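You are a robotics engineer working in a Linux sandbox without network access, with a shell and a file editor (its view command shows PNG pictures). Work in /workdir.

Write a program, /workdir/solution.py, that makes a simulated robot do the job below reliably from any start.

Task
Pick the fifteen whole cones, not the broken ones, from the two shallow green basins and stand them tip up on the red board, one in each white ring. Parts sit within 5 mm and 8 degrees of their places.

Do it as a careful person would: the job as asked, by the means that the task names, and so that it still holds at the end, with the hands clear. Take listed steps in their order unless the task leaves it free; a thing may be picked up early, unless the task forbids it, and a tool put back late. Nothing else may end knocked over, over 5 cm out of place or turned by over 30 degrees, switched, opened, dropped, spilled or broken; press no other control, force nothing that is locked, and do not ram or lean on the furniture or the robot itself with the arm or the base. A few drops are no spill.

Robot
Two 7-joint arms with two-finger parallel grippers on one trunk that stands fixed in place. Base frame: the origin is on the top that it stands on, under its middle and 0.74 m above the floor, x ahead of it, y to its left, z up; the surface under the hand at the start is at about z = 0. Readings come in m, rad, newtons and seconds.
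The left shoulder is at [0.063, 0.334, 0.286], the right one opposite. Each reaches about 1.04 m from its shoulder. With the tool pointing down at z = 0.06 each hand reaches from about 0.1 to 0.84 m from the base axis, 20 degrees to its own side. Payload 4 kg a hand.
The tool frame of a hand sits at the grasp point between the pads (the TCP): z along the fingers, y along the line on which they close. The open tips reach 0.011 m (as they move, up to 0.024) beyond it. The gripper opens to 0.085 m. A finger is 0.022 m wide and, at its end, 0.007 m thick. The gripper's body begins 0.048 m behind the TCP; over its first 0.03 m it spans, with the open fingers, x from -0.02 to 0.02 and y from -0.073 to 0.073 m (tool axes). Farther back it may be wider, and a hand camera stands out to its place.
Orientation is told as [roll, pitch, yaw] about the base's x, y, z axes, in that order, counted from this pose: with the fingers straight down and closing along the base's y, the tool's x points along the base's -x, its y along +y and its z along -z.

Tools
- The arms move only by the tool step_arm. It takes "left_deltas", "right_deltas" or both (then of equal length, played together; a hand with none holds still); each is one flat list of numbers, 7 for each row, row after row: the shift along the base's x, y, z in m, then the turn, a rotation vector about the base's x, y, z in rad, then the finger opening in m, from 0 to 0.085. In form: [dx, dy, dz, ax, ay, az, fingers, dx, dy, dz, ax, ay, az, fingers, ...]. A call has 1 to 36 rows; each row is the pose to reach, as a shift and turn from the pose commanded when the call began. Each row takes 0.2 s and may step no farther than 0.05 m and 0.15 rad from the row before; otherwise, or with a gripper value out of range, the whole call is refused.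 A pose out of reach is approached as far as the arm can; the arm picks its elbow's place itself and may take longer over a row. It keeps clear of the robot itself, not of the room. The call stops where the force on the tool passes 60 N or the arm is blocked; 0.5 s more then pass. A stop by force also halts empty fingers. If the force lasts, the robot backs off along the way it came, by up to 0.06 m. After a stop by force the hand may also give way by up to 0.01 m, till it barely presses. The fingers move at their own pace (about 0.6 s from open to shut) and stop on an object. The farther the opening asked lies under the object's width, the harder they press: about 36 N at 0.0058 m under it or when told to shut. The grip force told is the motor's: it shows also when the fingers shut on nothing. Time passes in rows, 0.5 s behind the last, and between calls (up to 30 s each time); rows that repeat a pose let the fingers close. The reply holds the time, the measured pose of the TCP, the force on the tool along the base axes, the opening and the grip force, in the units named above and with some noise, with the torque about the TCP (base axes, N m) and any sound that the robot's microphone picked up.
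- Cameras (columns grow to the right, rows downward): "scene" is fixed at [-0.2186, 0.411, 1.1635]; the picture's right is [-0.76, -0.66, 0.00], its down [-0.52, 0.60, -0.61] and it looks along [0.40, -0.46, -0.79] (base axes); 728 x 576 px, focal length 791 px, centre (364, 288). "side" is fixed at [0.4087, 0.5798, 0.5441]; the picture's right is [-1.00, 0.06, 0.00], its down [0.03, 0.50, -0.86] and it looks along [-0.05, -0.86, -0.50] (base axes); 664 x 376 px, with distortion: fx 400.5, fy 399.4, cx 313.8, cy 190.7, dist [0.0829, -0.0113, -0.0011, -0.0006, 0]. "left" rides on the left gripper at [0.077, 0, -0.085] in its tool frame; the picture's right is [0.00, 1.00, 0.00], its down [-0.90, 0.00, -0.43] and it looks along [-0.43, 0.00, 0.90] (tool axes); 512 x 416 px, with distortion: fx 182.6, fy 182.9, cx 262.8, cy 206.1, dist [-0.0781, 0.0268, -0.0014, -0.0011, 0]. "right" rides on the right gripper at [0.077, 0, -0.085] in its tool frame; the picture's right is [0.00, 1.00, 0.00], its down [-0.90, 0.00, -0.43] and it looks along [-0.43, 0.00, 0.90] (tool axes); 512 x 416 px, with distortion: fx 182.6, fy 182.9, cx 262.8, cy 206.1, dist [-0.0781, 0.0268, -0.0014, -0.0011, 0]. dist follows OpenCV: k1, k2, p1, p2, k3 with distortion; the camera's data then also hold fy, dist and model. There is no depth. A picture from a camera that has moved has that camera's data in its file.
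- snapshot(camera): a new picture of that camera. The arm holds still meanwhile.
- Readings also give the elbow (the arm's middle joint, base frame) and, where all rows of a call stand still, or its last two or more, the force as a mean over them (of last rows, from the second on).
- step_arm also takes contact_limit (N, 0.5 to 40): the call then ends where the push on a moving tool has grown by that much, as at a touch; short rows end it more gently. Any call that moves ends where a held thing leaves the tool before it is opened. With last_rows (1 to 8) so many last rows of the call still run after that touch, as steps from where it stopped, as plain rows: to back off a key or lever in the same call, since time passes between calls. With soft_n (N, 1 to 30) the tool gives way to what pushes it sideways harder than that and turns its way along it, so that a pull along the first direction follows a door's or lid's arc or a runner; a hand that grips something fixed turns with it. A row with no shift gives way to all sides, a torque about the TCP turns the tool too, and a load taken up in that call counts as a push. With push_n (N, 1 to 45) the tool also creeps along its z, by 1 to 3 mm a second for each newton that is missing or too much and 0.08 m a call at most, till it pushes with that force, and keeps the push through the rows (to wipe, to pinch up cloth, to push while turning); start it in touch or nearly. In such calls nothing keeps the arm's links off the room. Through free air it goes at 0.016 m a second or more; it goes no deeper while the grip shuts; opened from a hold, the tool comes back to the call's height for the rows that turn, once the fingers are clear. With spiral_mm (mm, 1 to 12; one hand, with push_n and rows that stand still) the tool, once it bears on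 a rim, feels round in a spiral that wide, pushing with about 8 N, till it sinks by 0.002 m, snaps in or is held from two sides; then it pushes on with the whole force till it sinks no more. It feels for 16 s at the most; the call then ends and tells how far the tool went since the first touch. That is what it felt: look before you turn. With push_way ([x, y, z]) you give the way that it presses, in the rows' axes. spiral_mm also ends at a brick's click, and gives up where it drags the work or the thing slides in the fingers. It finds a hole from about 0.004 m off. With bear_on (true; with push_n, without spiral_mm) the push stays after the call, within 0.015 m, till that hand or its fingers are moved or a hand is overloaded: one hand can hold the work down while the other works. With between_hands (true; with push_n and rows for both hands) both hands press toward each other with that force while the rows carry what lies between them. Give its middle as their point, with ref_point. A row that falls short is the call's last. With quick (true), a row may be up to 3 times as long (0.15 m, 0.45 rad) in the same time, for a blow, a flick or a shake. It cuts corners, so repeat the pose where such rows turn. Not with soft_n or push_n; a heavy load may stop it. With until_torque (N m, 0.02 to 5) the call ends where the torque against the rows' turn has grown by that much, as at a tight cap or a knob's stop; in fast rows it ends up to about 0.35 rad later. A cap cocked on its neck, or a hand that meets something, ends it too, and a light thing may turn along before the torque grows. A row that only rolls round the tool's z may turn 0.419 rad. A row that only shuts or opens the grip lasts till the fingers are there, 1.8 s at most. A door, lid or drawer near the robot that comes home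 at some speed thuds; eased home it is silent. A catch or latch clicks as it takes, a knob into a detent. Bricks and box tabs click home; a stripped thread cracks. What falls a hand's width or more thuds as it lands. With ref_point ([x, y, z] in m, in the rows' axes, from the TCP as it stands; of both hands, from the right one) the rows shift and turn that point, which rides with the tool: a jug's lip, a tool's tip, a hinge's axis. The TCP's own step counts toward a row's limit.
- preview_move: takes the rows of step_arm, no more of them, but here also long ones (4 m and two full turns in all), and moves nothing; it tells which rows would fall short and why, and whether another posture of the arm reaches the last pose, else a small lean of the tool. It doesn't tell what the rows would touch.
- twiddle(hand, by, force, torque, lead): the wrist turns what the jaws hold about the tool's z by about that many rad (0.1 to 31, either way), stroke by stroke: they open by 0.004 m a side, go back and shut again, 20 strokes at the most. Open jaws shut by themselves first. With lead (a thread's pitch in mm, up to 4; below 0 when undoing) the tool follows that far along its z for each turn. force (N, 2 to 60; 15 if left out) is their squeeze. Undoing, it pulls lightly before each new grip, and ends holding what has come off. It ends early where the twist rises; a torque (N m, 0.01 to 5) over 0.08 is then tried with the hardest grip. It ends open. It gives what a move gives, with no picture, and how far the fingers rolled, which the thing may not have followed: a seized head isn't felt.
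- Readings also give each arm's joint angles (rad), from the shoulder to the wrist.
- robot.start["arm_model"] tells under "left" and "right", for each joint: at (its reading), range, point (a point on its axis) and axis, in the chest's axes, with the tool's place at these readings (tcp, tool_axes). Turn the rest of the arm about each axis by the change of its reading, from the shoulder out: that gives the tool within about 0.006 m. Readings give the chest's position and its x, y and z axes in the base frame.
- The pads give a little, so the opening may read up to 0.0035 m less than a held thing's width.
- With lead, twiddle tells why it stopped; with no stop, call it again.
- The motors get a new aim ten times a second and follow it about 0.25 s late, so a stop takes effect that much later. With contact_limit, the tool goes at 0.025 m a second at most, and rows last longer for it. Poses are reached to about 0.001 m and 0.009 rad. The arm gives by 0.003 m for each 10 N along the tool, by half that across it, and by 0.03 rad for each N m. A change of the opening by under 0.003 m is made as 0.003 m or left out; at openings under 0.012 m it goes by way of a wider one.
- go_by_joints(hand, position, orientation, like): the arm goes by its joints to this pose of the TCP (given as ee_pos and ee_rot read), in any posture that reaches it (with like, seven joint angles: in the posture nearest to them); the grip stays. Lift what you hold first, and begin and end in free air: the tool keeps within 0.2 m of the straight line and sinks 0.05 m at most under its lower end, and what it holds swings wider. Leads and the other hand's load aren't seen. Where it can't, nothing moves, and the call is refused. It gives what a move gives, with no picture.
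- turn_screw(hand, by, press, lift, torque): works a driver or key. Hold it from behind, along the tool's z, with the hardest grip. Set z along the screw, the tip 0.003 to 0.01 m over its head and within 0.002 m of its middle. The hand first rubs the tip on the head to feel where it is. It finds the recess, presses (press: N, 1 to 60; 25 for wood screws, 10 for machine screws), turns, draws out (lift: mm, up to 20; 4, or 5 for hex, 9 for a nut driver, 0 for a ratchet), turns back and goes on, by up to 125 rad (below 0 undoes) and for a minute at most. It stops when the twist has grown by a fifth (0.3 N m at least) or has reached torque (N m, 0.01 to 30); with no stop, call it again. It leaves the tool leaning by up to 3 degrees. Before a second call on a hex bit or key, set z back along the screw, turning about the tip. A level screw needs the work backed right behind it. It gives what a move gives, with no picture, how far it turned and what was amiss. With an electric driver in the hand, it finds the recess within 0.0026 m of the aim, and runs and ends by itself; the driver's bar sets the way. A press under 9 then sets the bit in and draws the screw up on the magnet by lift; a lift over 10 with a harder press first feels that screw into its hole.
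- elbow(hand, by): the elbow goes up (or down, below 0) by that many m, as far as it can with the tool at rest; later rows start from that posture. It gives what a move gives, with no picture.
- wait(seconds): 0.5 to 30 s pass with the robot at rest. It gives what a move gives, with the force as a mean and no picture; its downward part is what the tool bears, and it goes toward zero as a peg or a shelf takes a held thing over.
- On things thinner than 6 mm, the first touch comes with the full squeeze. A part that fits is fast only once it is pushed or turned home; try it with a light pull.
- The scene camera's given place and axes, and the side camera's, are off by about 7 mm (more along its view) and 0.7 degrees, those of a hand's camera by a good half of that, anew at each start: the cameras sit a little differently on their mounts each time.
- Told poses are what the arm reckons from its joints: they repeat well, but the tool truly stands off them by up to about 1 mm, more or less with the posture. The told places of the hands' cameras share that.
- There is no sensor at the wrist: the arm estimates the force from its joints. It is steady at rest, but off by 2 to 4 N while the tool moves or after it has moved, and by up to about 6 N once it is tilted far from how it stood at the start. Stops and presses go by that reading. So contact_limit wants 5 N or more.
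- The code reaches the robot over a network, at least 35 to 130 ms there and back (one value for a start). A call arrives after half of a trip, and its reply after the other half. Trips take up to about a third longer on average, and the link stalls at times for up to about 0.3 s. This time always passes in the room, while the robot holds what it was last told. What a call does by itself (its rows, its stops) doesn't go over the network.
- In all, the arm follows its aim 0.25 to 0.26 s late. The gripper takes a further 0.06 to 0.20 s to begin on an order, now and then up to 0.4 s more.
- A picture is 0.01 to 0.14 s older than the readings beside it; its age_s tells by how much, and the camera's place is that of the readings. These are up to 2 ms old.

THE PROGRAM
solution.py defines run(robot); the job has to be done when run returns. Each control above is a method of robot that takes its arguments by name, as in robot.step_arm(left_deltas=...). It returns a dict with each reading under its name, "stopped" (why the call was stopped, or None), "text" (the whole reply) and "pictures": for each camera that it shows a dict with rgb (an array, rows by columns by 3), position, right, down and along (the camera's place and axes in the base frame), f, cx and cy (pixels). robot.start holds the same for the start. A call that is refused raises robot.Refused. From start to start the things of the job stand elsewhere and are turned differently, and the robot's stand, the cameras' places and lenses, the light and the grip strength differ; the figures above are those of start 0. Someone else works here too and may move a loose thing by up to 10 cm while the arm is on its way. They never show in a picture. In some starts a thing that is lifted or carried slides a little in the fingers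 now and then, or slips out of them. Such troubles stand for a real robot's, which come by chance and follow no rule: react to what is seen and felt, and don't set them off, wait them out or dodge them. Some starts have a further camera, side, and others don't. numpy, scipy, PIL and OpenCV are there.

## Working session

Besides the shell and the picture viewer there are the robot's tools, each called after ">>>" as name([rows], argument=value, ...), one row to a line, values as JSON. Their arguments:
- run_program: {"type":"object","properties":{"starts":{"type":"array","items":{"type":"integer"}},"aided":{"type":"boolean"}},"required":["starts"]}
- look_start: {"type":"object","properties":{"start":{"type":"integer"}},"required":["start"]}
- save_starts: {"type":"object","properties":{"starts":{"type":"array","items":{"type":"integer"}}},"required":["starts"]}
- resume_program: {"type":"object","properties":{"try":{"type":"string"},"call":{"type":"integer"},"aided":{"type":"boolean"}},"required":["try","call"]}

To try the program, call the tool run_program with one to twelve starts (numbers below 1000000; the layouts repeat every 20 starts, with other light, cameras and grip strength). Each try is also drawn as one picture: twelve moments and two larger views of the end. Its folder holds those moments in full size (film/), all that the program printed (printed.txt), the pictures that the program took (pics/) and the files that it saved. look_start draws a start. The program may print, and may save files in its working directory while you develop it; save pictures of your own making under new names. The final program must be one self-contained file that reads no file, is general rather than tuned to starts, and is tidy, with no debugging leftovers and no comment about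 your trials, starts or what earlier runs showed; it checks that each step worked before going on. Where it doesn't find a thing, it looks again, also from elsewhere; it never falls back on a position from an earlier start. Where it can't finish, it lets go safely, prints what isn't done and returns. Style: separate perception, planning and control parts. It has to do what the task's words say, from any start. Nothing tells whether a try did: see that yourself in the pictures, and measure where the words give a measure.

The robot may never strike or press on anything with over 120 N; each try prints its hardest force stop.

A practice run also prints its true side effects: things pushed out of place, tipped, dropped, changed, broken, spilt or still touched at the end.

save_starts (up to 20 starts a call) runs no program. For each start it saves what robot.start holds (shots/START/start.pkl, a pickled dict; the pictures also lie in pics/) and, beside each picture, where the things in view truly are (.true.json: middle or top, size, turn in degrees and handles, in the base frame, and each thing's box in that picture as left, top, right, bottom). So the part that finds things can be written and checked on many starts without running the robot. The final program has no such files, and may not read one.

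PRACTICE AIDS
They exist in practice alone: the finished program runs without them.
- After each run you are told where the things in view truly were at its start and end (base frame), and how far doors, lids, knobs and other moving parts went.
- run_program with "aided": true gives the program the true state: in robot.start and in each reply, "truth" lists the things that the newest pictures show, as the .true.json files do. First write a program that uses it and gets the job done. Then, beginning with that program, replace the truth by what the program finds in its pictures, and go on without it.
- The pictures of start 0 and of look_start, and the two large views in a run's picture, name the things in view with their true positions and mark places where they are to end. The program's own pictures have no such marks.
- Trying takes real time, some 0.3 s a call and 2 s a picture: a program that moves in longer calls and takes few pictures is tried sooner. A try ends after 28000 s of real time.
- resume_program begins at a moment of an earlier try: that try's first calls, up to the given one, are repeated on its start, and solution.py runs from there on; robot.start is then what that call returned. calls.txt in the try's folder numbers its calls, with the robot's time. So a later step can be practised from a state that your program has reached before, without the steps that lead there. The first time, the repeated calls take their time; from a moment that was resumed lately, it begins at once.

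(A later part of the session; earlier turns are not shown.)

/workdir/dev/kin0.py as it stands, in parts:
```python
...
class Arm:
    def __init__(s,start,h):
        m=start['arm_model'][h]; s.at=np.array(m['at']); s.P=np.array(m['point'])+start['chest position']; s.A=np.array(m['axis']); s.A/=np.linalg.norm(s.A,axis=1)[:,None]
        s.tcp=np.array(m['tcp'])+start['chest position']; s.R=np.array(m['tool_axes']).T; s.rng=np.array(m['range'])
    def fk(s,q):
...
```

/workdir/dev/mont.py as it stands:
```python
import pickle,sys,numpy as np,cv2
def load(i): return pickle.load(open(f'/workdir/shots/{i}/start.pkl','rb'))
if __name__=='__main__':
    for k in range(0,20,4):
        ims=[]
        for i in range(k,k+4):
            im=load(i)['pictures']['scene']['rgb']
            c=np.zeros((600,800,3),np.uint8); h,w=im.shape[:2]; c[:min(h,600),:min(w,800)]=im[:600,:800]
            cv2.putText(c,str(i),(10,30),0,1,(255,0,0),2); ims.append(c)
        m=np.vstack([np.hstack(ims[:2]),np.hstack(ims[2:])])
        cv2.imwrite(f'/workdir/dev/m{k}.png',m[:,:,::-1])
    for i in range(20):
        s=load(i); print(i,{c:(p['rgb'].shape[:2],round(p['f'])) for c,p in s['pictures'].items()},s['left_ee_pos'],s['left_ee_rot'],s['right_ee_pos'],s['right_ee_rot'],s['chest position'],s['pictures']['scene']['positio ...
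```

View /workdir/dev/hands.png

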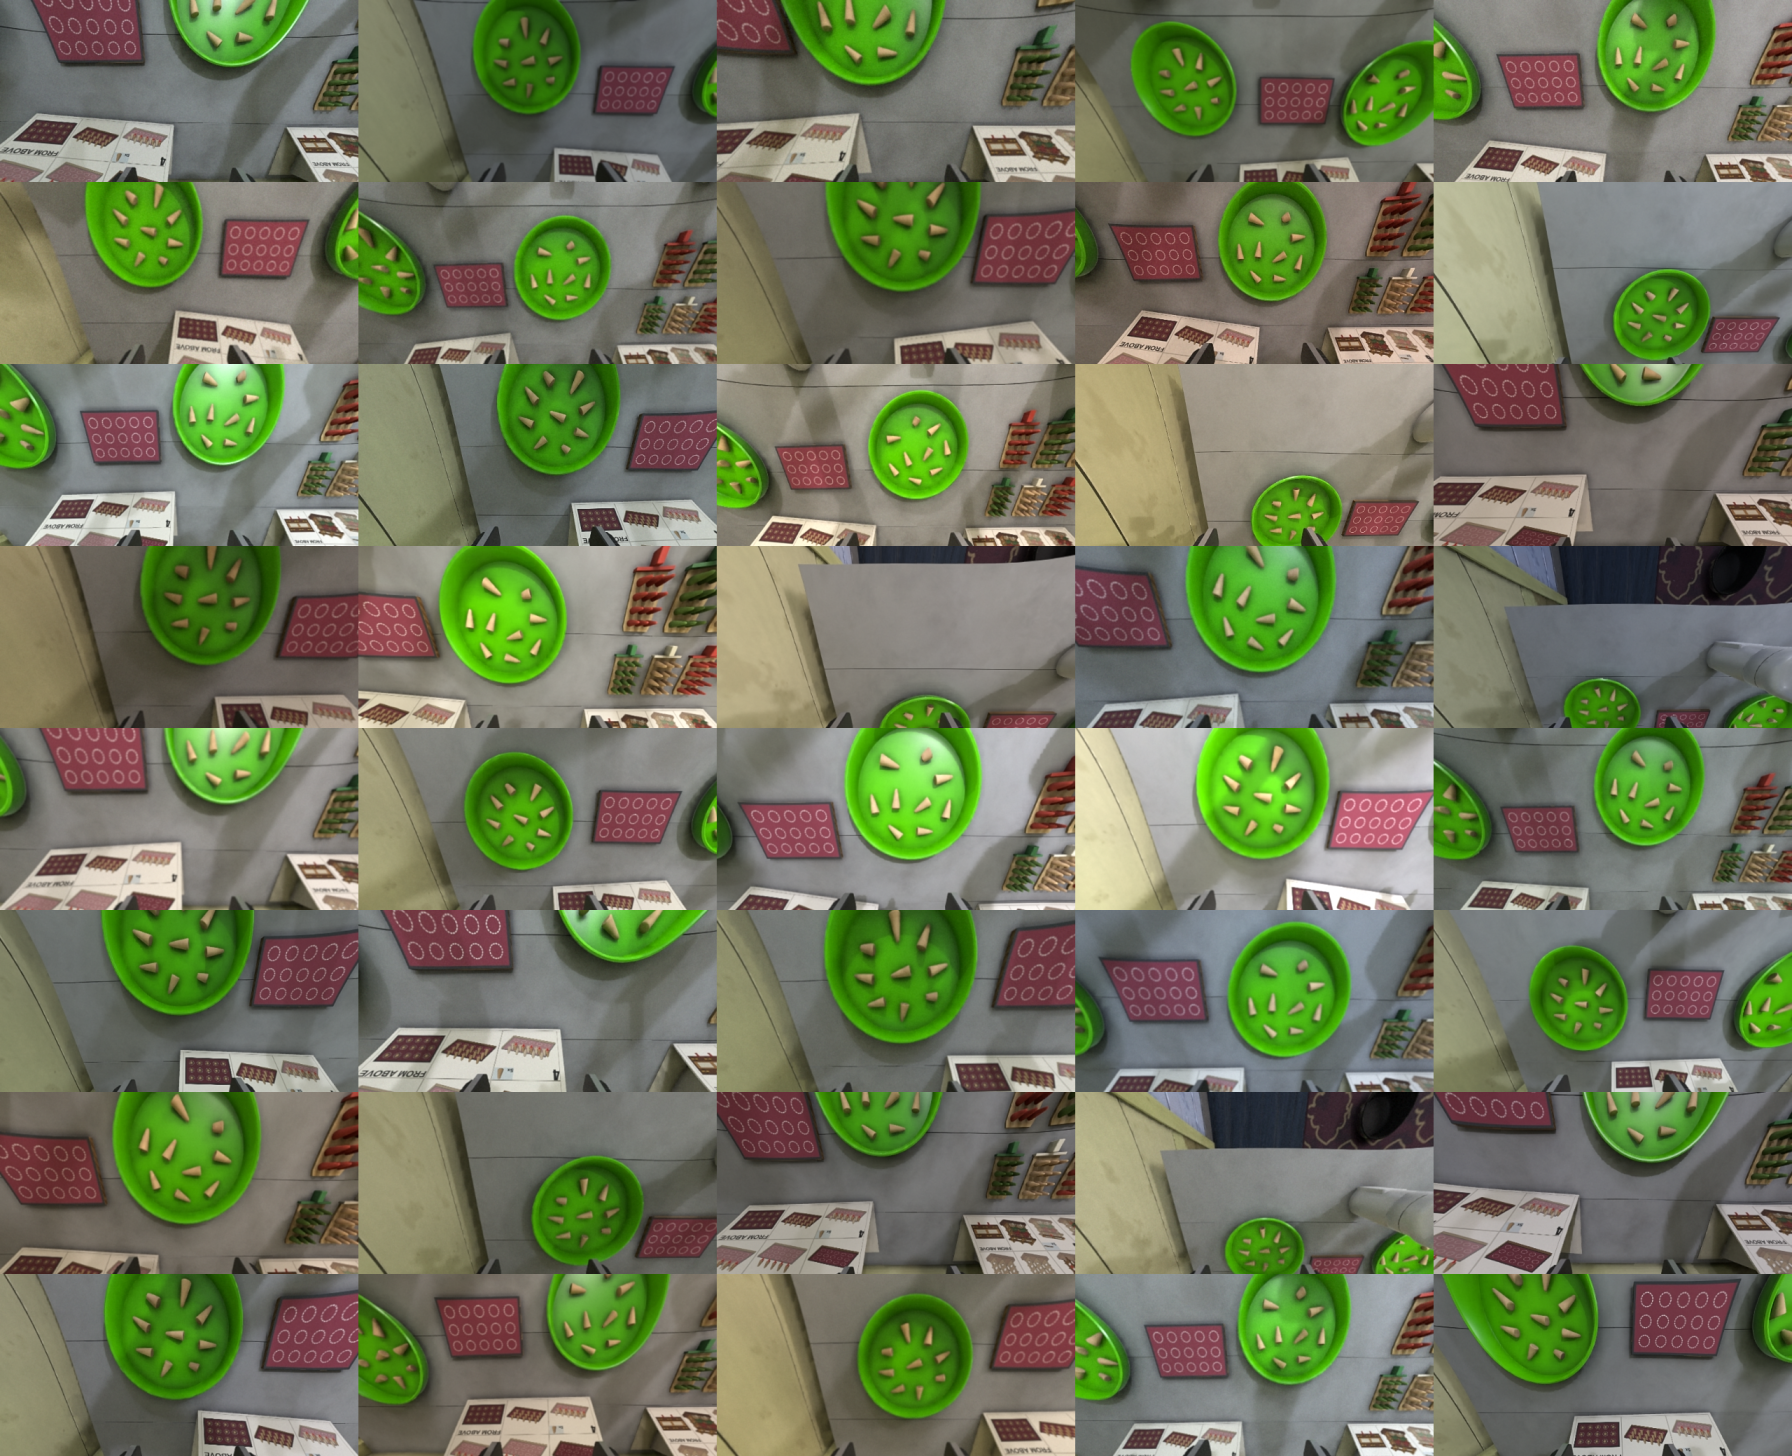

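```bash
mkdir -p /workdir/dev/parts; cd /workdir/dev/parts; cat > 0_head.py <<'E'
"""Stand the whole cones from the two basins tip up in the rings of the red board.

A lying cone is gripped with the hand leaning over its tip, swung upright and stood on a free
spot of the table. It is then gripped again from above and set into its ring. A cone that the
leaning hand can't take as it lies is first laid down in a better way. Every step starts from
what the cameras show, and is checked by camera, grip and touch.

A tool pose is [x, y, z, heading, roll, pitch]: the heading is the compass direction of the
hand's camera side, and a positive pitch leans the wrist over that side.
"""
from dataclasses import dataclass, field, replace

import cv2
import numpy as np
from scipy.optimize import least_squares
from scipy.spatial.transform import Rotation

# =============================================================================================
# The things and the hand (m, rad)
# =============================================================================================

DEG = np.pi / 180
UP = np.array([0.0, 0.0, 1.0])

CONE_COUNT = 15
CONE_LENGTH = 0.042
STUMP_LENGTH = 0.025
CONE_RADIUS = 0.0095
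TAPER = 9 * DEG

BOARD_HALF = np.array([0.11, 0.07])
BOARD_TOP = 0.012
RING_RADIUS = 0.0135
RING_GRID = 0.04 * np.array([(i, j) for i in range(-2, 3) for j in range(-1, 2)])

BASIN_RADIUS = 0.137
BASIN_HEIGHT = 0.043
BASIN_FLOOR = 0.004
BASIN_PROFILE = ([0.112, 0.128], [BASIN_FLOOR, BASIN_HEIGHT])  # radii and heights of the inner wall

LEAFLET_HEIGHT = 0.265
LEAFLET_DEPTH = 0.19
LEAFLET_SLOPE = 2.0

PAD_END = 0.024
PAD_HALF = 0.011
FINGER_TIP = 0.0075
FINGERS_DOWN = np.diag([1.0, -1.0, -1.0])  # tool axes at zero heading, roll and pitch
TOLD_ZERO = np.diag([-1.0, 1.0, -1.0])     # tool axes where the readings say [0, 0, 0]


class Trouble(Exception):
    """A step didn't go as planned, so the things have to be looked at again."""


def wrap(angle):
    return (angle + np.pi) % (2 * np.pi) - np.pi


def direction(angle):
    return np.stack([np.cos(angle), np.sin(angle)], axis=-1)


def turn(axis, angle):
    """Rotation matrices about one of the base axes (0, 1 or 2)."""
    angle = np.asarray(angle, float)
    i, j = (axis + 1) % 3, (axis + 2) % 3
    matrix = np.zeros(angle.shape + (3, 3))
    matrix[..., axis, axis] = 1
    matrix[..., i, i] = matrix[..., j, j] = np.cos(angle)
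    matrix[..., j, i] = np.sin(angle)
    matrix[..., i, j] = -np.sin(angle)
    return matrix


def tool_axes(pose):
    """The tool's x, y and z axes as columns."""
    return turn(2, pose[..., 3]) @ turn(0, pose[..., 4]) @ turn(1, pose[..., 5]) @ FINGERS_DOWN


def tool_pose(position, axes):
    m = axes @ FINGERS_DOWN
    angles = [np.arctan2(-m[..., 0, 1], m[..., 1, 1]), np.arcsin(np.clip(m[..., 2, 1], -1, 1)),
              np.arctan2(-m[..., 2, 0], m[..., 2, 2])]
    return np.concatenate([position, np.stack(angles, axis=-1)], axis=-1)


def raised(pose, by):
    return pose + np.multiply.outer(by, [0, 0, 1, 0, 0, 0])


def at_height(pose, z):
    return raised(pose, z - pose[..., 2])


def with_height(xy, z):
    return np.concatenate([xy, np.broadcast_to(z, np.shape(xy)[:-1])[..., None]], axis=-1)


def norm(vectors):
    return np.linalg.norm(vectors, axis=-1)


@dataclass(eq=False)
class Cone:
    """A cone at rest. The spot is under the middle of its base; a lying one points along its yaw."""
    spot: np.ndarray
    floor: float
    standing: bool
    yaw: float = 0.0
    whole: bool = True

    @property
    def length(self):
        return CONE_LENGTH if self.whole else STUMP_LENGTH

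    @property
    def axes(self):
        """The cone's own axes as columns; the first runs from its base to its tip."""
        return turn(2, self.yaw) @ turn(1, -np.pi / 2 if self.standing else TAPER)

    @property
    def base(self):
        return with_height(self.spot, self.floor + (0 if self.standing else CONE_RADIUS * np.cos(TAPER)))

    @property
    def middle(self):
        return self.base + self.axes[:, 0] * self.length / 2

    def hull(self):
        return self.base + cone_hull(self.length) @ self.axes.T


def cone_radius(along):
    return CONE_RADIUS - along * np.tan(TAPER)


def cone_hull(length):
    """Points on the two rims of a cone, in its own axes."""
    circle = direction(np.arange(20) * np.pi / 10)
    return np.vstack([np.column_stack([np.full(20, s), cone_radius(s) * circle]) for s in (0, length)])


@dataclass
class Board:
    centre: np.ndarray
    yaw: float

    def place(self, local):
        return self.centre + local @ turn(2, self.yaw)[:2, :2].T

    def local(self, xy):
        return (xy - self.centre) @ turn(2, self.yaw)[:2, :2]

    def corners(self, margin=0.0):
        return self.place((BOARD_HALF + margin) * [(1, 1), (-1, 1), (-1, -1), (1, -1)])

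    def covers(self, xy, margin=0.0):
        return (np.abs(self.local(xy)) < BOARD_HALF + margin).all(axis=-1)

    @property
    def rings(self):
        return self.place(RING_GRID)


@dataclass
class World:
    """What is known of the table. The leaflet's foot is the line x = foot + skew * y."""
    board: Board = None
    basins: list = field(default_factory=list)
    cones: list = field(default_factory=list)
    leaflet: tuple = None
    span: tuple = None  # the stretch of y that belongs to this job

    def floor_at(self, xy):
        if any(norm(xy - basin) < BASIN_RADIUS for basin in self.basins):
            return BASIN_FLOOR
        return BOARD_TOP if self.board and self.board.covers(xy) else 0.0

    def behind_leaflet(self, xy):
        foot, skew = self.leaflet or (0.5, 0.0)
        return xy[..., 0] - foot - skew * np.clip(xy[..., 1], *(self.span or (0, 0)))

E
cat > 2_kin.py <<'E'

# =============================================================================================
# Planning: the arm, the room it moves in, and the choice of grips and paths
# =============================================================================================

JOINT_MARGIN = np.array([0.15, 0.15, 0.15, 0.04, 0.15, 0.06, 0.15])
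LEAST_BEND = 0.3
HOVER = 0.105  # height of the TCP at which the hand and a held cone clear all the job's things


class Arm:
    """Kinematics of one arm. All methods take any number of leading dimensions."""

    def __init__(self, name, start):
        model = start["arm_model"][name]
        chest = np.array(start["chest axes"])
        self.name = name
        self.at = np.array(model["at"])
        self.points = np.array(model["point"] + [model["tcp"]]) @ chest + start["chest position"]
        self.axes = np.array(model["axis"]) @ chest
        self.axes /= norm(self.axes)[:, None]
        self.tool = (np.array(model["tool_axes"]) @ chest).T
        self.cross = -np.cross(self.axes[:, None], np.eye(3))
        self.low, self.high = np.array(model["range"]).T + [JOINT_MARGIN, -JOINT_MARGIN]
        self.low[3] = LEAST_BEND
        points, axes, self.tool_upright = self.frames(np.zeros(7))
        self.signs = np.sign(axes[np.arange(7), [2, 1, 2, 1, 2, 1, 2]])
        self.shoulder = with_height(points[0, :2], points[1, 2])
        self.upper, self.fore, self.hand = np.diff(points[[1, 3, 5, 7], 2])

    def frames(self, q):
        """The joints' points followed by the TCP, the joints' axes, and the tool's axes."""
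        change = (q - self.at)[..., None, None]
        spins = np.eye(3) + np.sin(change) * self.cross + (1 - np.cos(change)) * (self.cross @ self.cross)
        whole = np.broadcast_to(np.eye(3), q.shape[:-1] + (3, 3))
        points, axes = [np.broadcast_to(self.points[0], q.shape[:-1] + (3,))], []
        for i in range(7):
            axes.append(whole @ self.axes[i])
            whole = whole @ spins[..., i, :, :]
            points.append(points[-1] + whole @ (self.points[i + 1] - self.points[i]))
        return np.stack(points, axis=-2), np.stack(axes, axis=-2), whole @ self.tool

    def approach(self, q, pose, steps=2):
        """Joint angles for a pose by the least joint motion from q, and whether it is reached."""
        wanted = tool_axes(pose)
        for _ in range(steps):
            points, axes, tool = self.frames(q)
            twist = np.cross(tool, wanted, axis=-2).sum(axis=-1) / 2
            error = np.concatenate([pose[..., :3] - points[..., 7, :], twist], axis=-1)
            rates = np.concatenate([np.cross(axes, points[..., 7:, :] - points[..., :7, :]), axes], axis=-1)
            gram = np.swapaxes(rates, -1, -2) @ rates + 1e-5 * np.eye(6)
            q = q + (rates @ np.linalg.solve(gram, error[..., None]))[..., 0]
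        return q, norm(error) < 0.03

    def follow(self, q, path):
        """Joint angles along a path of poses, and whether the arm can follow it."""
        track, fine = [], True
        for pose in np.moveaxis(path, -2, 0):
            before = q
            q, reached = self.approach(q, pose)
            fine = fine & reached & self.allows(q) & (np.abs(q - before).max(axis=-1) < 0.5)
            track.append(q)
        return np.stack(track, axis=-2), fine

    def allows(self, q):
        return ((q > self.low) & (q < self.high)).all(axis=-1)

    def strain(self, q):
        """0 while all joints are well inside their ranges, rising toward the ends."""
        room = np.minimum(q - self.low, self.high - q)
        return (np.clip(1 - room / 0.35, 0, None) ** 2).sum(axis=-1)

    def posture(self, pose, swivel):
        """Joint angles for a pose with the elbow swung from its highest place, and if they exist."""
        tool = tool_axes(pose)
        line = pose[..., :3] - self.hand * tool[..., 2] - self.shoulder
        reach = norm(line)[..., None]
        line = line / reach
        ahead = (self.upper ** 2 - self.fore ** 2 + reach ** 2) / (2 * reach)
        aside = np.sqrt(np.clip(self.upper ** 2 - ahead ** 2, 0, None))
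        top = UP - line[..., 2:] * line
        top /= norm(top)[..., None] + 1e-9
        swivel = np.asarray(swivel)[..., None]
        upper = ahead * line + aside * (np.cos(swivel) * top + np.sin(swivel) * np.cross(line, top))
        fore = reach * line - upper

        def aim(frame, vector, may_bend_back):
            x, y, z = np.moveaxis((vector[..., None, :] @ frame)[..., 0, :], -1, 0)
            sign = np.where(may_bend_back & (x < 0), -1, 1)
            about, bend = np.arctan2(sign * y, sign * x), np.arctan2(sign * np.hypot(x, y), z)
            return about, bend, frame @ turn(2, about) @ turn(1, bend)

        q1, q2, frame = aim(np.eye(3), upper, False)
        q3, q4, frame = aim(frame, fore, False)
        back = np.abs(q3) > np.pi / 2
        q1, q2, q3 = wrap(q1 + np.pi * back), np.where(back, -q2, q2), wrap(q3 + np.pi * back)
        q5, q6, frame = aim(frame, tool[..., 2], True)
        rest = np.swapaxes(frame, -1, -2) @ tool @ self.tool_upright.T
        q7 = np.arctan2(rest[..., 1, 0], rest[..., 0, 0])
        q = np.stack([q1, q2, q3, q4, q5, q6, q7], axis=-1) * self.signs
        return q, self.allows(q) & (aside[..., 0] > 0)

    def balls(self, q):
        """Centres of balls of LINK_RADIUS that cover the arm from the upper arm to the fingers."""
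        points, _, _ = self.frames(q)
        shoulder, elbow, wrist, tcp = (points[..., i, :] for i in (1, 3, 5, 7))
        links = [(shoulder, elbow, (0.3, 0.5, 0.7, 0.85)), (elbow, wrist, (0, 0.25, 0.5, 0.75)),
                 (wrist, tcp, (0, 0.2, 0.4, 0.65, 0.85))]
        return np.stack([a + s * (b - a) for a, b, shares in links for s in shares], axis=-2)

E
cd ..; cat > t_kin.py <<'E'
exec(open('parts/0_head.py').read()); exec(open('parts/2_kin.py').read())
from mont import load
import time
np.set_printoptions(precision=3,suppress=True,linewidth=150)
s=load(0)
for n in('left','right'):
    a=Arm(n,s); print(a.signs,a.shoulder,a.upper,a.fore,a.hand); print(a.frames(np.zeros(7))[1].round(2).tolist())
    q=np.array(s[n+'_joint angles']); P,A,T=a.frames(q); print(P[7],s[n+'_ee_pos'],P[3],s[n+'_elbow'])
    rng=np.random.default_rng(0)
    poses=np.c_[rng.uniform(.2,.5,5000),rng.uniform(-.3,.3,5000)+a.shoulder[1],rng.uniform(.02,.2,5000),rng.uniform(-3,3,5000),rng.uniform(-.2,.2,5000),rng.uniform(-1.1,.7,5000)]
    t=time.time(); q,ok=a.posture(poses,rng.uniform(-1,1,5000)); print(time.time()-t,ok.mean())
    P,A,T=a.frames(q[ok]); print(norm(P[:,7]-poses[ok,:3]).max(),np.abs(T-tool_axes(poses[ok])).max())
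    q2,r=a.approach(q[ok],poses[ok],3); P,A,T=a.frames(q2); print(norm(P[:,7]-poses[ok,:3]).max(),np.abs(q2-q[ok]).max(0),r.mean(), np.abs(tool_pose(P[:,7],T)-poses[ok]).max())
E
python3 t_kin.py
```

```text
[-1.  1.  1.  1.  1.  1.  1.] [0.06  0.33  0.286] 0.42071240725549913 0.31437848741572205 0.30950013936901466
[[0.0, 0.0, -1.0], [-0.0, 1.0, 0.0], [-0.0, -0.0, 1.0], [-0.0, 1.0, 0.0], [-0.0, 0.0, 1.0], [-0.0, 1.0, -0.0], [-0.0, -0.0, 1.0]]
[ 0.542 -0.048  0.301] [0.5415, -0.0485, 0.3001] [0.31  0.163 0.58 ] [0.31, 0.1628, 0.5801]
0.009546995162963867 0.716
0.017650175146833307 0.0009618248018026937
2.091735593295667e-06 [0.204 0.087 0.136 0.031 0.112 0.039 0.097] 1.0 1.868752333905599e-06
[ 1.  1. -1.  1. -1.  1. -1.] [ 0.06  -0.33   0.286] 0.4207542146806727 0.31435008432618483 0.309500059980798
[[0.0, 0.0, 1.0], [-0.0, 1.0, 0.0], [-0.0, -0.0, -1.0], [-0.0, 1.0, -0.0], [-0.0, 0.0, -1.0], [-0.0, 1.0, 0.0], [-0.0, 0.0, -1.0]]
[ 0.399 -0.531  0.346] [0.3994, -0.531, 0.3461] [ 0.155 -0.337  0.696] [0.155, -0.337, 0.6959]
0.005901336669921875 0.7162
0.017760245268137655 0.0012791430482138669
2.9147723919302993e-05 [0.224 0.112 0.187 0.031 0.156 0.032 0.153] 1.0 3.0493820386584547e-05
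```

```bash
cd /workdir; ls -la . dev dev/parts runs shots/0 shots/0/pics; cat dev/parts/0_head.py
```

```text
.:
total 32
drwxr-xr-x  7 agent agent 4096 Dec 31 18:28 .
drwxr-xr-x 22 root  root  4096 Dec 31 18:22 ..
drwxr-xr-x  3 agent agent 4096 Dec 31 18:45 dev
drwxr-xr-x  2 agent agent 4096 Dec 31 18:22 pics
drwxr-xr-x  6 agent agent 4096 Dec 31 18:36 runs
drwxr-xr-x 22 agent agent 4096 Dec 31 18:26 shots
-rw-r--r--  1 agent agent 3718 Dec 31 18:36 solution.py
drwxr-xr-x  3 agent agent 4096 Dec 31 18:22 start0

dev:
total 21432
drwxr-xr-x 3 agent agent    4096 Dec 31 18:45 .
drwxr-xr-x 7 agent agent    4096 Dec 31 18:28 ..
-rw-r--r-- 1 agent agent    1265 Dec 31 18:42 col.py
-rw-r--r-- 1 agent agent 1947814 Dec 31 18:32 hand.png
-rw-r--r-- 1 agent agent    1421 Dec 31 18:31 handpic.py
-rw-r--r-- 1 agent agent 3988952 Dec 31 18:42 hands.png
-rw-r--r-- 1 agent agent    1820 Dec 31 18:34 kin0.py
-rw-r--r-- 1 agent agent 2616718 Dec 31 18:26 m0.png
-rw-r--r-- 1 agent agent 2660405 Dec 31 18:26 m12.png
-rw-r--r-- 1 agent agent 2631293 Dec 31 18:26 m16.png
-rw-r--r-- 1 agent agent 2535539 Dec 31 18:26 m4.png
-rw-r--r-- 1 agent agent 2667122 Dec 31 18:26 m8.png
-rw-r--r-- 1 agent agent     806 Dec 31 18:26 mont.py
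drwxr-xr-x 2 agent agent    4096 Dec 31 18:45 parts
-rw-r--r-- 1 agent agent  963361 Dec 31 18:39 sheet.png
-rw-r--r-- 1 agent agent     527 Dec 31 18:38 sheet.py
-rw-r--r-- 1 agent agent    1011 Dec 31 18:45 t_kin.py
-rw-r--r-- 1 agent agent 1875729 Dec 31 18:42 top.png
-rw-r--r-- 1 agent agent    2085 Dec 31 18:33 top.py

dev/parts:
total 24
drwxr-xr-x 2 agent agent 4096 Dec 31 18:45 .
drwxr-xr-x 3 agent agent 4096 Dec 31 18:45 ..
-rw-r--r-- 1 agent agent 5647 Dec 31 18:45 0_head.py
-rw-r--r-- 1 agent agent 5764 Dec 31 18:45 2_kin.py

runs:
total 24
drwxr-xr-x 6 agent agent 4096 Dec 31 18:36 .
drwxr-xr-x 7 agent agent 4096 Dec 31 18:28 ..
drwxr-xr-x 4 agent agent 4096 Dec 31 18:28 002_start0
drwxr-xr-x 4 agent agent 4096 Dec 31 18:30 003_start0
drwxr-xr-x 4 agent agent 4096 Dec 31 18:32 004_start0
drwxr-xr-x 4 agent agent 4096 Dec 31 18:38 005_start0

shots/0:
total 3228
drwxr-xr-x  3 agent agent    4096 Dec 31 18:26 .
drwxr-xr-x 22 agent agent    4096 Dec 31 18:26 ..
drwxr-xr-x  2 agent agent    4096 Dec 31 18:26 pics
-rw-r--r--  1 agent agent 3290274 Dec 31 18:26 start.pkl

shots/0/pics:
total 1508
drwxr-xr-x 2 agent agent   4096 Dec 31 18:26 .
drwxr-xr-x 3 agent agent   4096 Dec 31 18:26 ..
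-rw-r--r-- 1 agent agent    276 Jan  1  1970 000_left.json
-rw-r--r-- 1 agent agent 345805 Jan  1  1970 000_left.png
-rw-r--r-- 1 agent agent   2494 Jan  1  1970 000_left.true.json
-rw-r--r-- 1 agent agent    276 Jan  1  1970 000_right.json
-rw-r--r-- 1 agent agent 235365 Jan  1  1970 000_right.png
-rw-r--r-- 1 agent agent   2639 Jan  1  1970 000_right.true.json
-rw-r--r-- 1 agent agent    198 Jan  1  1970 000_scene.json
-rw-r--r-- 1 agent agent 589795 Jan  1  1970 000_scene.png
-rw-r--r-- 1 agent agent   2766 Jan  1  1970 000_scene.true.json
-rw-r--r-- 1 agent agent    276 Jan  1  1970 000_side.json
-rw-r--r-- 1 agent agent 326483 Jan  1  1970 000_side.png
-rw-r--r-- 1 agent agent   2766 Jan  1  1970 000_side.true.json
"""Stand the whole cones from the two basins tip up in the rings of the red board.

A lying cone is gripped with the hand leaning over its tip, swung upright and stood on a free
spot of the table. It is then gripped again from above and set into its ring. A cone that the
leaning hand can't take as it lies is first laid down in a better way. Every step starts from
what the cameras show, and is checked by camera, grip and touch.

A tool pose is [x, y, z, heading, roll, pitch]: the heading is the compass direction of the
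hand's camera side, and a positive pitch leans the wrist over that side.
"""
from dataclasses import dataclass, field, replace

import cv2
import numpy as np
from scipy.optimize import least_squares
from scipy.spatial.transform import Rotation

# =============================================================================================
# The things and the hand (m, rad)
# =============================================================================================

DEG = np.pi / 180
UP = np.array([0.0, 0.0, 1.0])

CONE_COUNT = 15
CONE_LENGTH = 0.042
STUMP_LENGTH = 0.025
CONE_RADIUS = 0.0095
TAPER = 9 * DEG

BOARD_HALF = np.array([0.11, 0.07])
BOARD_TOP = 0.012
RING_RADIUS = 0.0135
RING_GRID = 0.04 * np.array([(i, j) for i in range(-2, 3) for j in range(-1, 2)])

BASIN_RADIUS = 0.137
BASIN_HEIGHT = 0.043
BASIN_FLOOR = 0.004
BASIN_PROFILE = ([0.112, 0.128], [BASIN_FLOOR, BASIN_HEIGHT])  # radii and heights of the inner wall

LEAFLET_HEIGHT = 0.265
LEAFLET_DEPTH = 0.19
LEAFLET_SLOPE = 2.0

PAD_END = 0.024
PAD_HALF = 0.011
FINGER_TIP = 0.0075
FINGERS_DOWN = np.diag([1.0, -1.0, -1.0])  # tool axes at zero heading, roll and pitch
TOLD_ZERO = np.diag([-1.0, 1.0, -1.0])     # tool axes where the readings say [0, 0, 0]


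class Trouble(Exception):
    """A step didn't go as planned, so the things have to be looked at again."""


def wrap(angle):
    return (angle + np.pi) % (2 * np.pi) - np.pi


def direction(angle):
    return np.stack([np.cos(angle), np.sin(angle)], axis=-1)


def turn(axis, angle):
    """Rotation matrices about one of the base axes (0, 1 or 2)."""
    angle = np.asarray(angle, float)
    i, j = (axis + 1) % 3, (axis + 2) % 3
    matrix = np.zeros(angle.shape + (3, 3))
    matrix[..., axis, axis] = 1
    matrix[..., i, i] = matrix[..., j, j] = np.cos(angle)
    matrix[..., j, i] = np.sin(angle)
    matrix[..., i, j] = -np.sin(angle)
    return matrix


def tool_axes(pose):
    """The tool's x, y and z axes as columns."""
    return turn(2, pose[..., 3]) @ turn(0, pose[..., 4]) @ turn(1, pose[..., 5]) @ FINGERS_DOWN


def tool_pose(position, axes):
    m = axes @ FINGERS_DOWN
    angles = [np.arctan2(-m[..., 0, 1], m[..., 1, 1]), np.arcsin(np.clip(m[..., 2, 1], -1, 1)),
              np.arctan2(-m[..., 2, 0], m[..., 2, 2])]
    return np.concatenate([position, np.stack(angles, axis=-1)], axis=-1)


def raised(pose, by):
    return pose + np.multiply.outer(by, [0, 0, 1, 0, 0, 0])


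def at_height(pose, z):
    return raised(pose, z - pose[..., 2])


def with_height(xy, z):
    return np.concatenate([xy, np.broadcast_to(z, np.shape(xy)[:-1])[..., None]], axis=-1)


def norm(vectors):
    return np.linalg.norm(vectors, axis=-1)


@dataclass(eq=False)
class Cone:
    """A cone at rest. The spot is under the middle of its base; a lying one points along its yaw."""
    spot: np.ndarray
    floor: float
    standing: bool
    yaw: float = 0.0
    whole: bool = True

    @property
    def length(self):
        return CONE_LENGTH if self.whole else STUMP_LENGTH

    @property
    def axes(self):
        """The cone's own axes as columns; the first runs from its base to its tip."""
        return turn(2, self.yaw) @ turn(1, -np.pi / 2 if self.standing else TAPER)

    @property
    def base(self):
        return with_height(self.spot, self.floor + (0 if self.standing else CONE_RADIUS * np.cos(TAPER)))

    @property
    def middle(self):
        return self.base + self.axes[:, 0] * self.length / 2

    def hull(self):
        return self.base + cone_hull(self.length) @ self.axes.T


def cone_radius(along):
    return CONE_RADIUS - along * np.tan(TAPER)


def cone_hull(length):
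    """Points on the two rims of a cone, in its own axes."""
    circle = direction(np.arange(20) * np.pi / 10)
    return np.vstack([np.column_stack([np.full(20, s), cone_radius(s) * circle]) for s in (0, length)])


@dataclass
class Board:
    centre: np.ndarray
    yaw: float

    def place(self, local):
        return self.centre + local @ turn(2, self.yaw)[:2, :2].T

    def local(self, xy):
        return (xy - self.centre) @ turn(2, self.yaw)[:2, :2]

    def corners(self, margin=0.0):
        return self.place((BOARD_HALF + margin) * [(1, 1), (-1, 1), (-1, -1), (1, -1)])

    def covers(self, xy, margin=0.0):
        return (np.abs(self.local(xy)) < BOARD_HALF + margin).all(axis=-1)

    @property
    def rings(self):
        return self.place(RING_GRID)


@dataclass
class World:
    """What is known of the table. The leaflet's foot is the line x = foot + skew * y."""
    board: Board = None
    basins: list = field(default_factory=list)
    cones: list = field(default_factory=list)
    leaflet: tuple = None
    span: tuple = None  # the stretch of y that belongs to this job

    def floor_at(self, xy):
        if any(norm(xy - basin) < BASIN_RADIUS for basin in self.basins):
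            return BASIN_FLOOR
        return BOARD_TOP if self.board and self.board.covers(xy) else 0.0

    def behind_leaflet(self, xy):
        foot, skew = self.leaflet or (0.5, 0.0)
        return xy[..., 0] - foot - skew * np.clip(xy[..., 1], *(self.span or (0, 0)))
```

```bash
cd /workdir; cat dev/parts/2_kin.py; cat dev/mont.py; cat solution.py
```

```text
# =============================================================================================
# Planning: the arm, the room it moves in, and the choice of grips and paths
# =============================================================================================

JOINT_MARGIN = np.array([0.15, 0.15, 0.15, 0.04, 0.15, 0.06, 0.15])
LEAST_BEND = 0.3
HOVER = 0.105  # height of the TCP at which the hand and a held cone clear all the job's things


class Arm:
    """Kinematics of one arm. All methods take any number of leading dimensions."""

    def __init__(self, name, start):
        model = start["arm_model"][name]
        chest = np.array(start["chest axes"])
        self.name = name
        self.at = np.array(model["at"])
        self.points = np.array(model["point"] + [model["tcp"]]) @ chest + start["chest position"]
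        self.axes = np.array(model["axis"]) @ chest
        self.axes /= norm(self.axes)[:, None]
        self.tool = (np.array(model["tool_axes"]) @ chest).T
        self.cross = -np.cross(self.axes[:, None], np.eye(3))
        self.low, self.high = np.array(model["range"]).T + [JOINT_MARGIN, -JOINT_MARGIN]
        self.low[3] = LEAST_BEND
        points, axes, self.tool_upright = self.frames(np.zeros(7))
        self.signs = np.sign(axes[np.arange(7), [2, 1, 2, 1, 2, 1, 2]])
        self.shoulder = with_height(points[0, :2], points[1, 2])
        self.upper, self.fore, self.hand = np.diff(points[[1, 3, 5, 7], 2])

    def frames(self, q):
        """The joints' points followed by the TCP, the joints' axes, and the tool's axes."""
        change = (q - self.at)[..., None, None]
        spins = np.eye(3) + np.sin(change) * self.cross + (1 - np.cos(change)) * (self.cross @ self.cross)
        whole = np.broadcast_to(np.eye(3), q.shape[:-1] + (3, 3))
        points, axes = [np.broadcast_to(self.points[0], q.shape[:-1] + (3,))], []
        for i in range(7):
            axes.append(whole @ self.axes[i])
            whole = whole @ spins[..., i, :, :]
            points.append(points[-1] + whole @ (self.points[i + 1] - self.points[i]))
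        return np.stack(points, axis=-2), np.stack(axes, axis=-2), whole @ self.tool

    def approach(self, q, pose, steps=2):
        """Joint angles for a pose by the least joint motion from q, and whether it is reached."""
        wanted = tool_axes(pose)
        for _ in range(steps):
            points, axes, tool = self.frames(q)
            twist = np.cross(tool, wanted, axis=-2).sum(axis=-1) / 2
            error = np.concatenate([pose[..., :3] - points[..., 7, :], twist], axis=-1)
            rates = np.concatenate([np.cross(axes, points[..., 7:, :] - points[..., :7, :]), axes], axis=-1)
            gram = np.swapaxes(rates, -1, -2) @ rates + 1e-5 * np.eye(6)
            q = q + (rates @ np.linalg.solve(gram, error[..., None]))[..., 0]
        return q, norm(error) < 0.03

    def follow(self, q, path):
        """Joint angles along a path of poses, and whether the arm can follow it."""
        track, fine = [], True
        for pose in np.moveaxis(path, -2, 0):
            before = q
            q, reached = self.approach(q, pose)
            fine = fine & reached & self.allows(q) & (np.abs(q - before).max(axis=-1) < 0.5)
            track.append(q)
        return np.stack(track, axis=-2), fine

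    def allows(self, q):
        return ((q > self.low) & (q < self.high)).all(axis=-1)

    def strain(self, q):
        """0 while all joints are well inside their ranges, rising toward the ends."""
        room = np.minimum(q - self.low, self.high - q)
        return (np.clip(1 - room / 0.35, 0, None) ** 2).sum(axis=-1)

    def posture(self, pose, swivel):
        """Joint angles for a pose with the elbow swung from its highest place, and if they exist."""
        tool = tool_axes(pose)
        line = pose[..., :3] - self.hand * tool[..., 2] - self.shoulder
        reach = norm(line)[..., None]
        line = line / reach
        ahead = (self.upper ** 2 - self.fore ** 2 + reach ** 2) / (2 * reach)
        aside = np.sqrt(np.clip(self.upper ** 2 - ahead ** 2, 0, None))
        top = UP - line[..., 2:] * line
        top /= norm(top)[..., None] + 1e-9
        swivel = np.asarray(swivel)[..., None]
        upper = ahead * line + aside * (np.cos(swivel) * top + np.sin(swivel) * np.cross(line, top))
        fore = reach * line - upper

        def aim(frame, vector, may_bend_back):
            x, y, z = np.moveaxis((vector[..., None, :] @ frame)[..., 0, :], -1, 0)
            sign = np.where(may_bend_back & (x < 0), -1, 1)
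            about, bend = np.arctan2(sign * y, sign * x), np.arctan2(sign * np.hypot(x, y), z)
            return about, bend, frame @ turn(2, about) @ turn(1, bend)

        q1, q2, frame = aim(np.eye(3), upper, False)
        q3, q4, frame = aim(frame, fore, False)
        back = np.abs(q3) > np.pi / 2
        q1, q2, q3 = wrap(q1 + np.pi * back), np.where(back, -q2, q2), wrap(q3 + np.pi * back)
        q5, q6, frame = aim(frame, tool[..., 2], True)
        rest = np.swapaxes(frame, -1, -2) @ tool @ self.tool_upright.T
        q7 = np.arctan2(rest[..., 1, 0], rest[..., 0, 0])
        q = np.stack([q1, q2, q3, q4, q5, q6, q7], axis=-1) * self.signs
        return q, self.allows(q) & (aside[..., 0] > 0)

    def balls(self, q):
        """Centres of balls of LINK_RADIUS that cover the arm from the upper arm to the fingers."""
        points, _, _ = self.frames(q)
        shoulder, elbow, wrist, tcp = (points[..., i, :] for i in (1, 3, 5, 7))
        links = [(shoulder, elbow, (0.3, 0.5, 0.7, 0.85)), (elbow, wrist, (0, 0.25, 0.5, 0.75)),
                 (wrist, tcp, (0, 0.2, 0.4, 0.65, 0.85))]
        return np.stack([a + s * (b - a) for a, b, shares in links for s in shares], axis=-2)

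import pickle,sys,numpy as np,cv2
def load(i): return pickle.load(open(f'/workdir/shots/{i}/start.pkl','rb'))
if __name__=='__main__':
    for k in range(0,20,4):
        ims=[]
        for i in range(k,k+4):
            im=load(i)['pictures']['scene']['rgb']
            c=np.zeros((600,800,3),np.uint8); h,w=im.shape[:2]; c[:min(h,600),:min(w,800)]=im[:600,:800]
            cv2.putText(c,str(i),(10,30),0,1,(255,0,0),2); ims.append(c)
        m=np.vstack([np.hstack(ims[:2]),np.hstack(ims[2:])])
        cv2.imwrite(f'/workdir/dev/m{k}.png',m[:,:,::-1])
    for i in range(20):
        s=load(i); print(i,{c:(p['rgb'].shape[:2],round(p['f'])) for c,p in s['pictures'].items()},s['left_ee_pos'],s['left_ee_rot'],s['right_ee_pos'],s['right_ee_rot'],s['chest position'],s['pictures']['scene']['position'])
import time, pickle, numpy as np
from scipy.spatial.transform import Rotation as Rot
R0=np.diag([-1.,1,-1]); D=np.pi/180
def rpy(R): return Rot.from_matrix(R@R0).as_euler('xyz').tolist()
def pose(r,h): return np.array(r[h+'_ee_pos']), Rot.from_euler('xyz',r[h+'_ee_rot']).as_matrix()@R0
def tool(head,al): return Rot.from_euler('z',head-np.pi).as_matrix()@R0@Rot.from_euler('y',al).as_matrix()
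LOG=[]
def run(robot):
    S={'r':robot.start}
    C={h:pose(robot.start,h) for h in('left','right')}
    def move(h,p,R,w,hold=1,sp=0.045,**kw):
        p0,Ra=C[h]
        d=np.array(p)-p0; rv=Rot.from_matrix(R@Ra.T).as_rotvec()
        n=int(max(1,np.ceil(np.linalg.norm(d)/sp),np.ceil(np.linalg.norm(rv)/0.14)))
        rows=[]
        for i in range(1,n+1): rows+= list(d*i/n)+list(rv*i/n)+[w]
        rows+=rows[-7:]*hold
        r=robot.step_arm(**{h+'_deltas':[float(x) for x in rows]},**kw); S['r']=r
        C[h]=(np.array(p),R) if not r['stopped'] else pose(r,h)
        P,Q=pose(r,h)
        print(r['t'],h,r['stopped'],((P-p)*1000).round(1),Rot.from_matrix(Q@R.T).as_rotvec().round(3),r[h+'_joint angles'],r[h+'_grip_width'],r[h+'_finger_force'],r[h+'_wrist_force'])
    def snap(c,tag=''):
        rr=robot.snapshot(camera=c); p=rr['pictures'][c]
        LOG.append((c,tag,p,{k:v for k,v in S['r'].items() if k not in('pictures','truth')},rr['truth']))
        P,Q=pose(S['r'],'right')
        t=min(rr['truth'],key=lambda t:np.linalg.norm(np.array(t['centre'])-P-0.02*Q[:,2]) if 'cone' in t['name'] else 9)
        print('   ',tag,t['name'],t['centre'],t['yaw'],t['tilt'],'in tool',((np.array(t['centre'])-P)@Q*1000).round(1))
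    move('left',[0.35,0.35,0.35],R0,0.085)
    h='right'
    move(h,[0.4,-0.26,0.2],R0,0.085); snap(h,'board')
    move(h,[0.36,0.06,0.2],R0,0.085); snap(h,'basin')
    for (cx,cy,ud),th,hc,w,goal in (((0.361,0.096,-90),38,0.021,0.0,(0.385,-0.34)),((0.364,0.02,-130),38,0.021,0.012,(0.345,-0.34)),((0.304,0.082,-51),38,0.018,0.0,(0.305,-0.34))):
        th*=D; u=np.array([np.cos(ud*D),np.sin(ud*D),0]); a=np.cos(9*D)*u-np.array([0,0,np.sin(9*D)])
        base=np.array([cx,cy,0.0101])-0.021*a
        R=tool(ud*D,-th)
        corner=np.r_[base[:2],0.004+0.002]+hc*u
        p=corner-R@[0.011,0,0.0238]
        move(h,p+[0,0,0.11],tool(ud*D,0),0.032)
        move(h,p+[0,0,0.07],R,0.032); snap(h,'pregrasp')
        move(h,p+[0,0,0.015],R,0.032)
        move(h,p,R,0.032,contact_limit=8); snap(h,'around')
        move(h,p,R,w,hold=3); snap(h,'closed')
        move(h,p+[0,0,0.08],R,w); snap(h,'lifted')
        bt=(base-p)@R
        R2=tool(-90*D,99*D-th)
        p2=np.r_[goal,0.012]-R2@bt
        move(h,[0.35,-0.15,0.13],tool(-90*D,0),w)
        move(h,p2+[0,0,0.06],R2,w); snap(h,'over'); snap('side','over')
        move(h,p2+[0,0,0.006],R2,w); snap(h,'near')
        move(h,p2+[0,0,0.0],R2,w,contact_limit=6); snap(h,'down')
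        move(h,C[h][0],R2,0.026,hold=3); snap(h,'open')
        move(h,p2+[0,0,0.08],R2,0.026); snap(h,'up')
        move(h,[0.35,-0.15,0.13],tool(-90*D,0),0.032)
    for src,goal,tip,w in (((0.385,-0.34),(0.385,-0.18),0.015,0.0),((0.345,-0.34),(0.345,-0.18),0.004,0.011)):
        R=tool(-180*D,0); p=np.r_[src,0.012+tip+0.0238]
        move(h,p+[0,0,0.06],R,0.028); snap(h,'pre2')
        move(h,p,R,0.028); move(h,p,R,w,hold=3); snap(h,'closed2')
        move(h,p+[0,0,0.05],R,w); snap(h,'lift2')
        p=np.r_[goal,p[2]]
        move(h,p+[0,0,0.05],R,w); snap(h,'over2')
        move(h,p+[0,0,0.005],R,w); move(h,p-[0,0,0.004],R,w,contact_limit=6); snap(h,'down2')
        move(h,C[h][0],R,0.026,hold=3); move(h,p+[0,0,0.06],R,0.026); snap(h,'up2')
    move(h,[0.4,-0.26,0.2],R0,0.085); snap(h,'board')
    pickle.dump(LOG,open('log.pkl','wb'))
```

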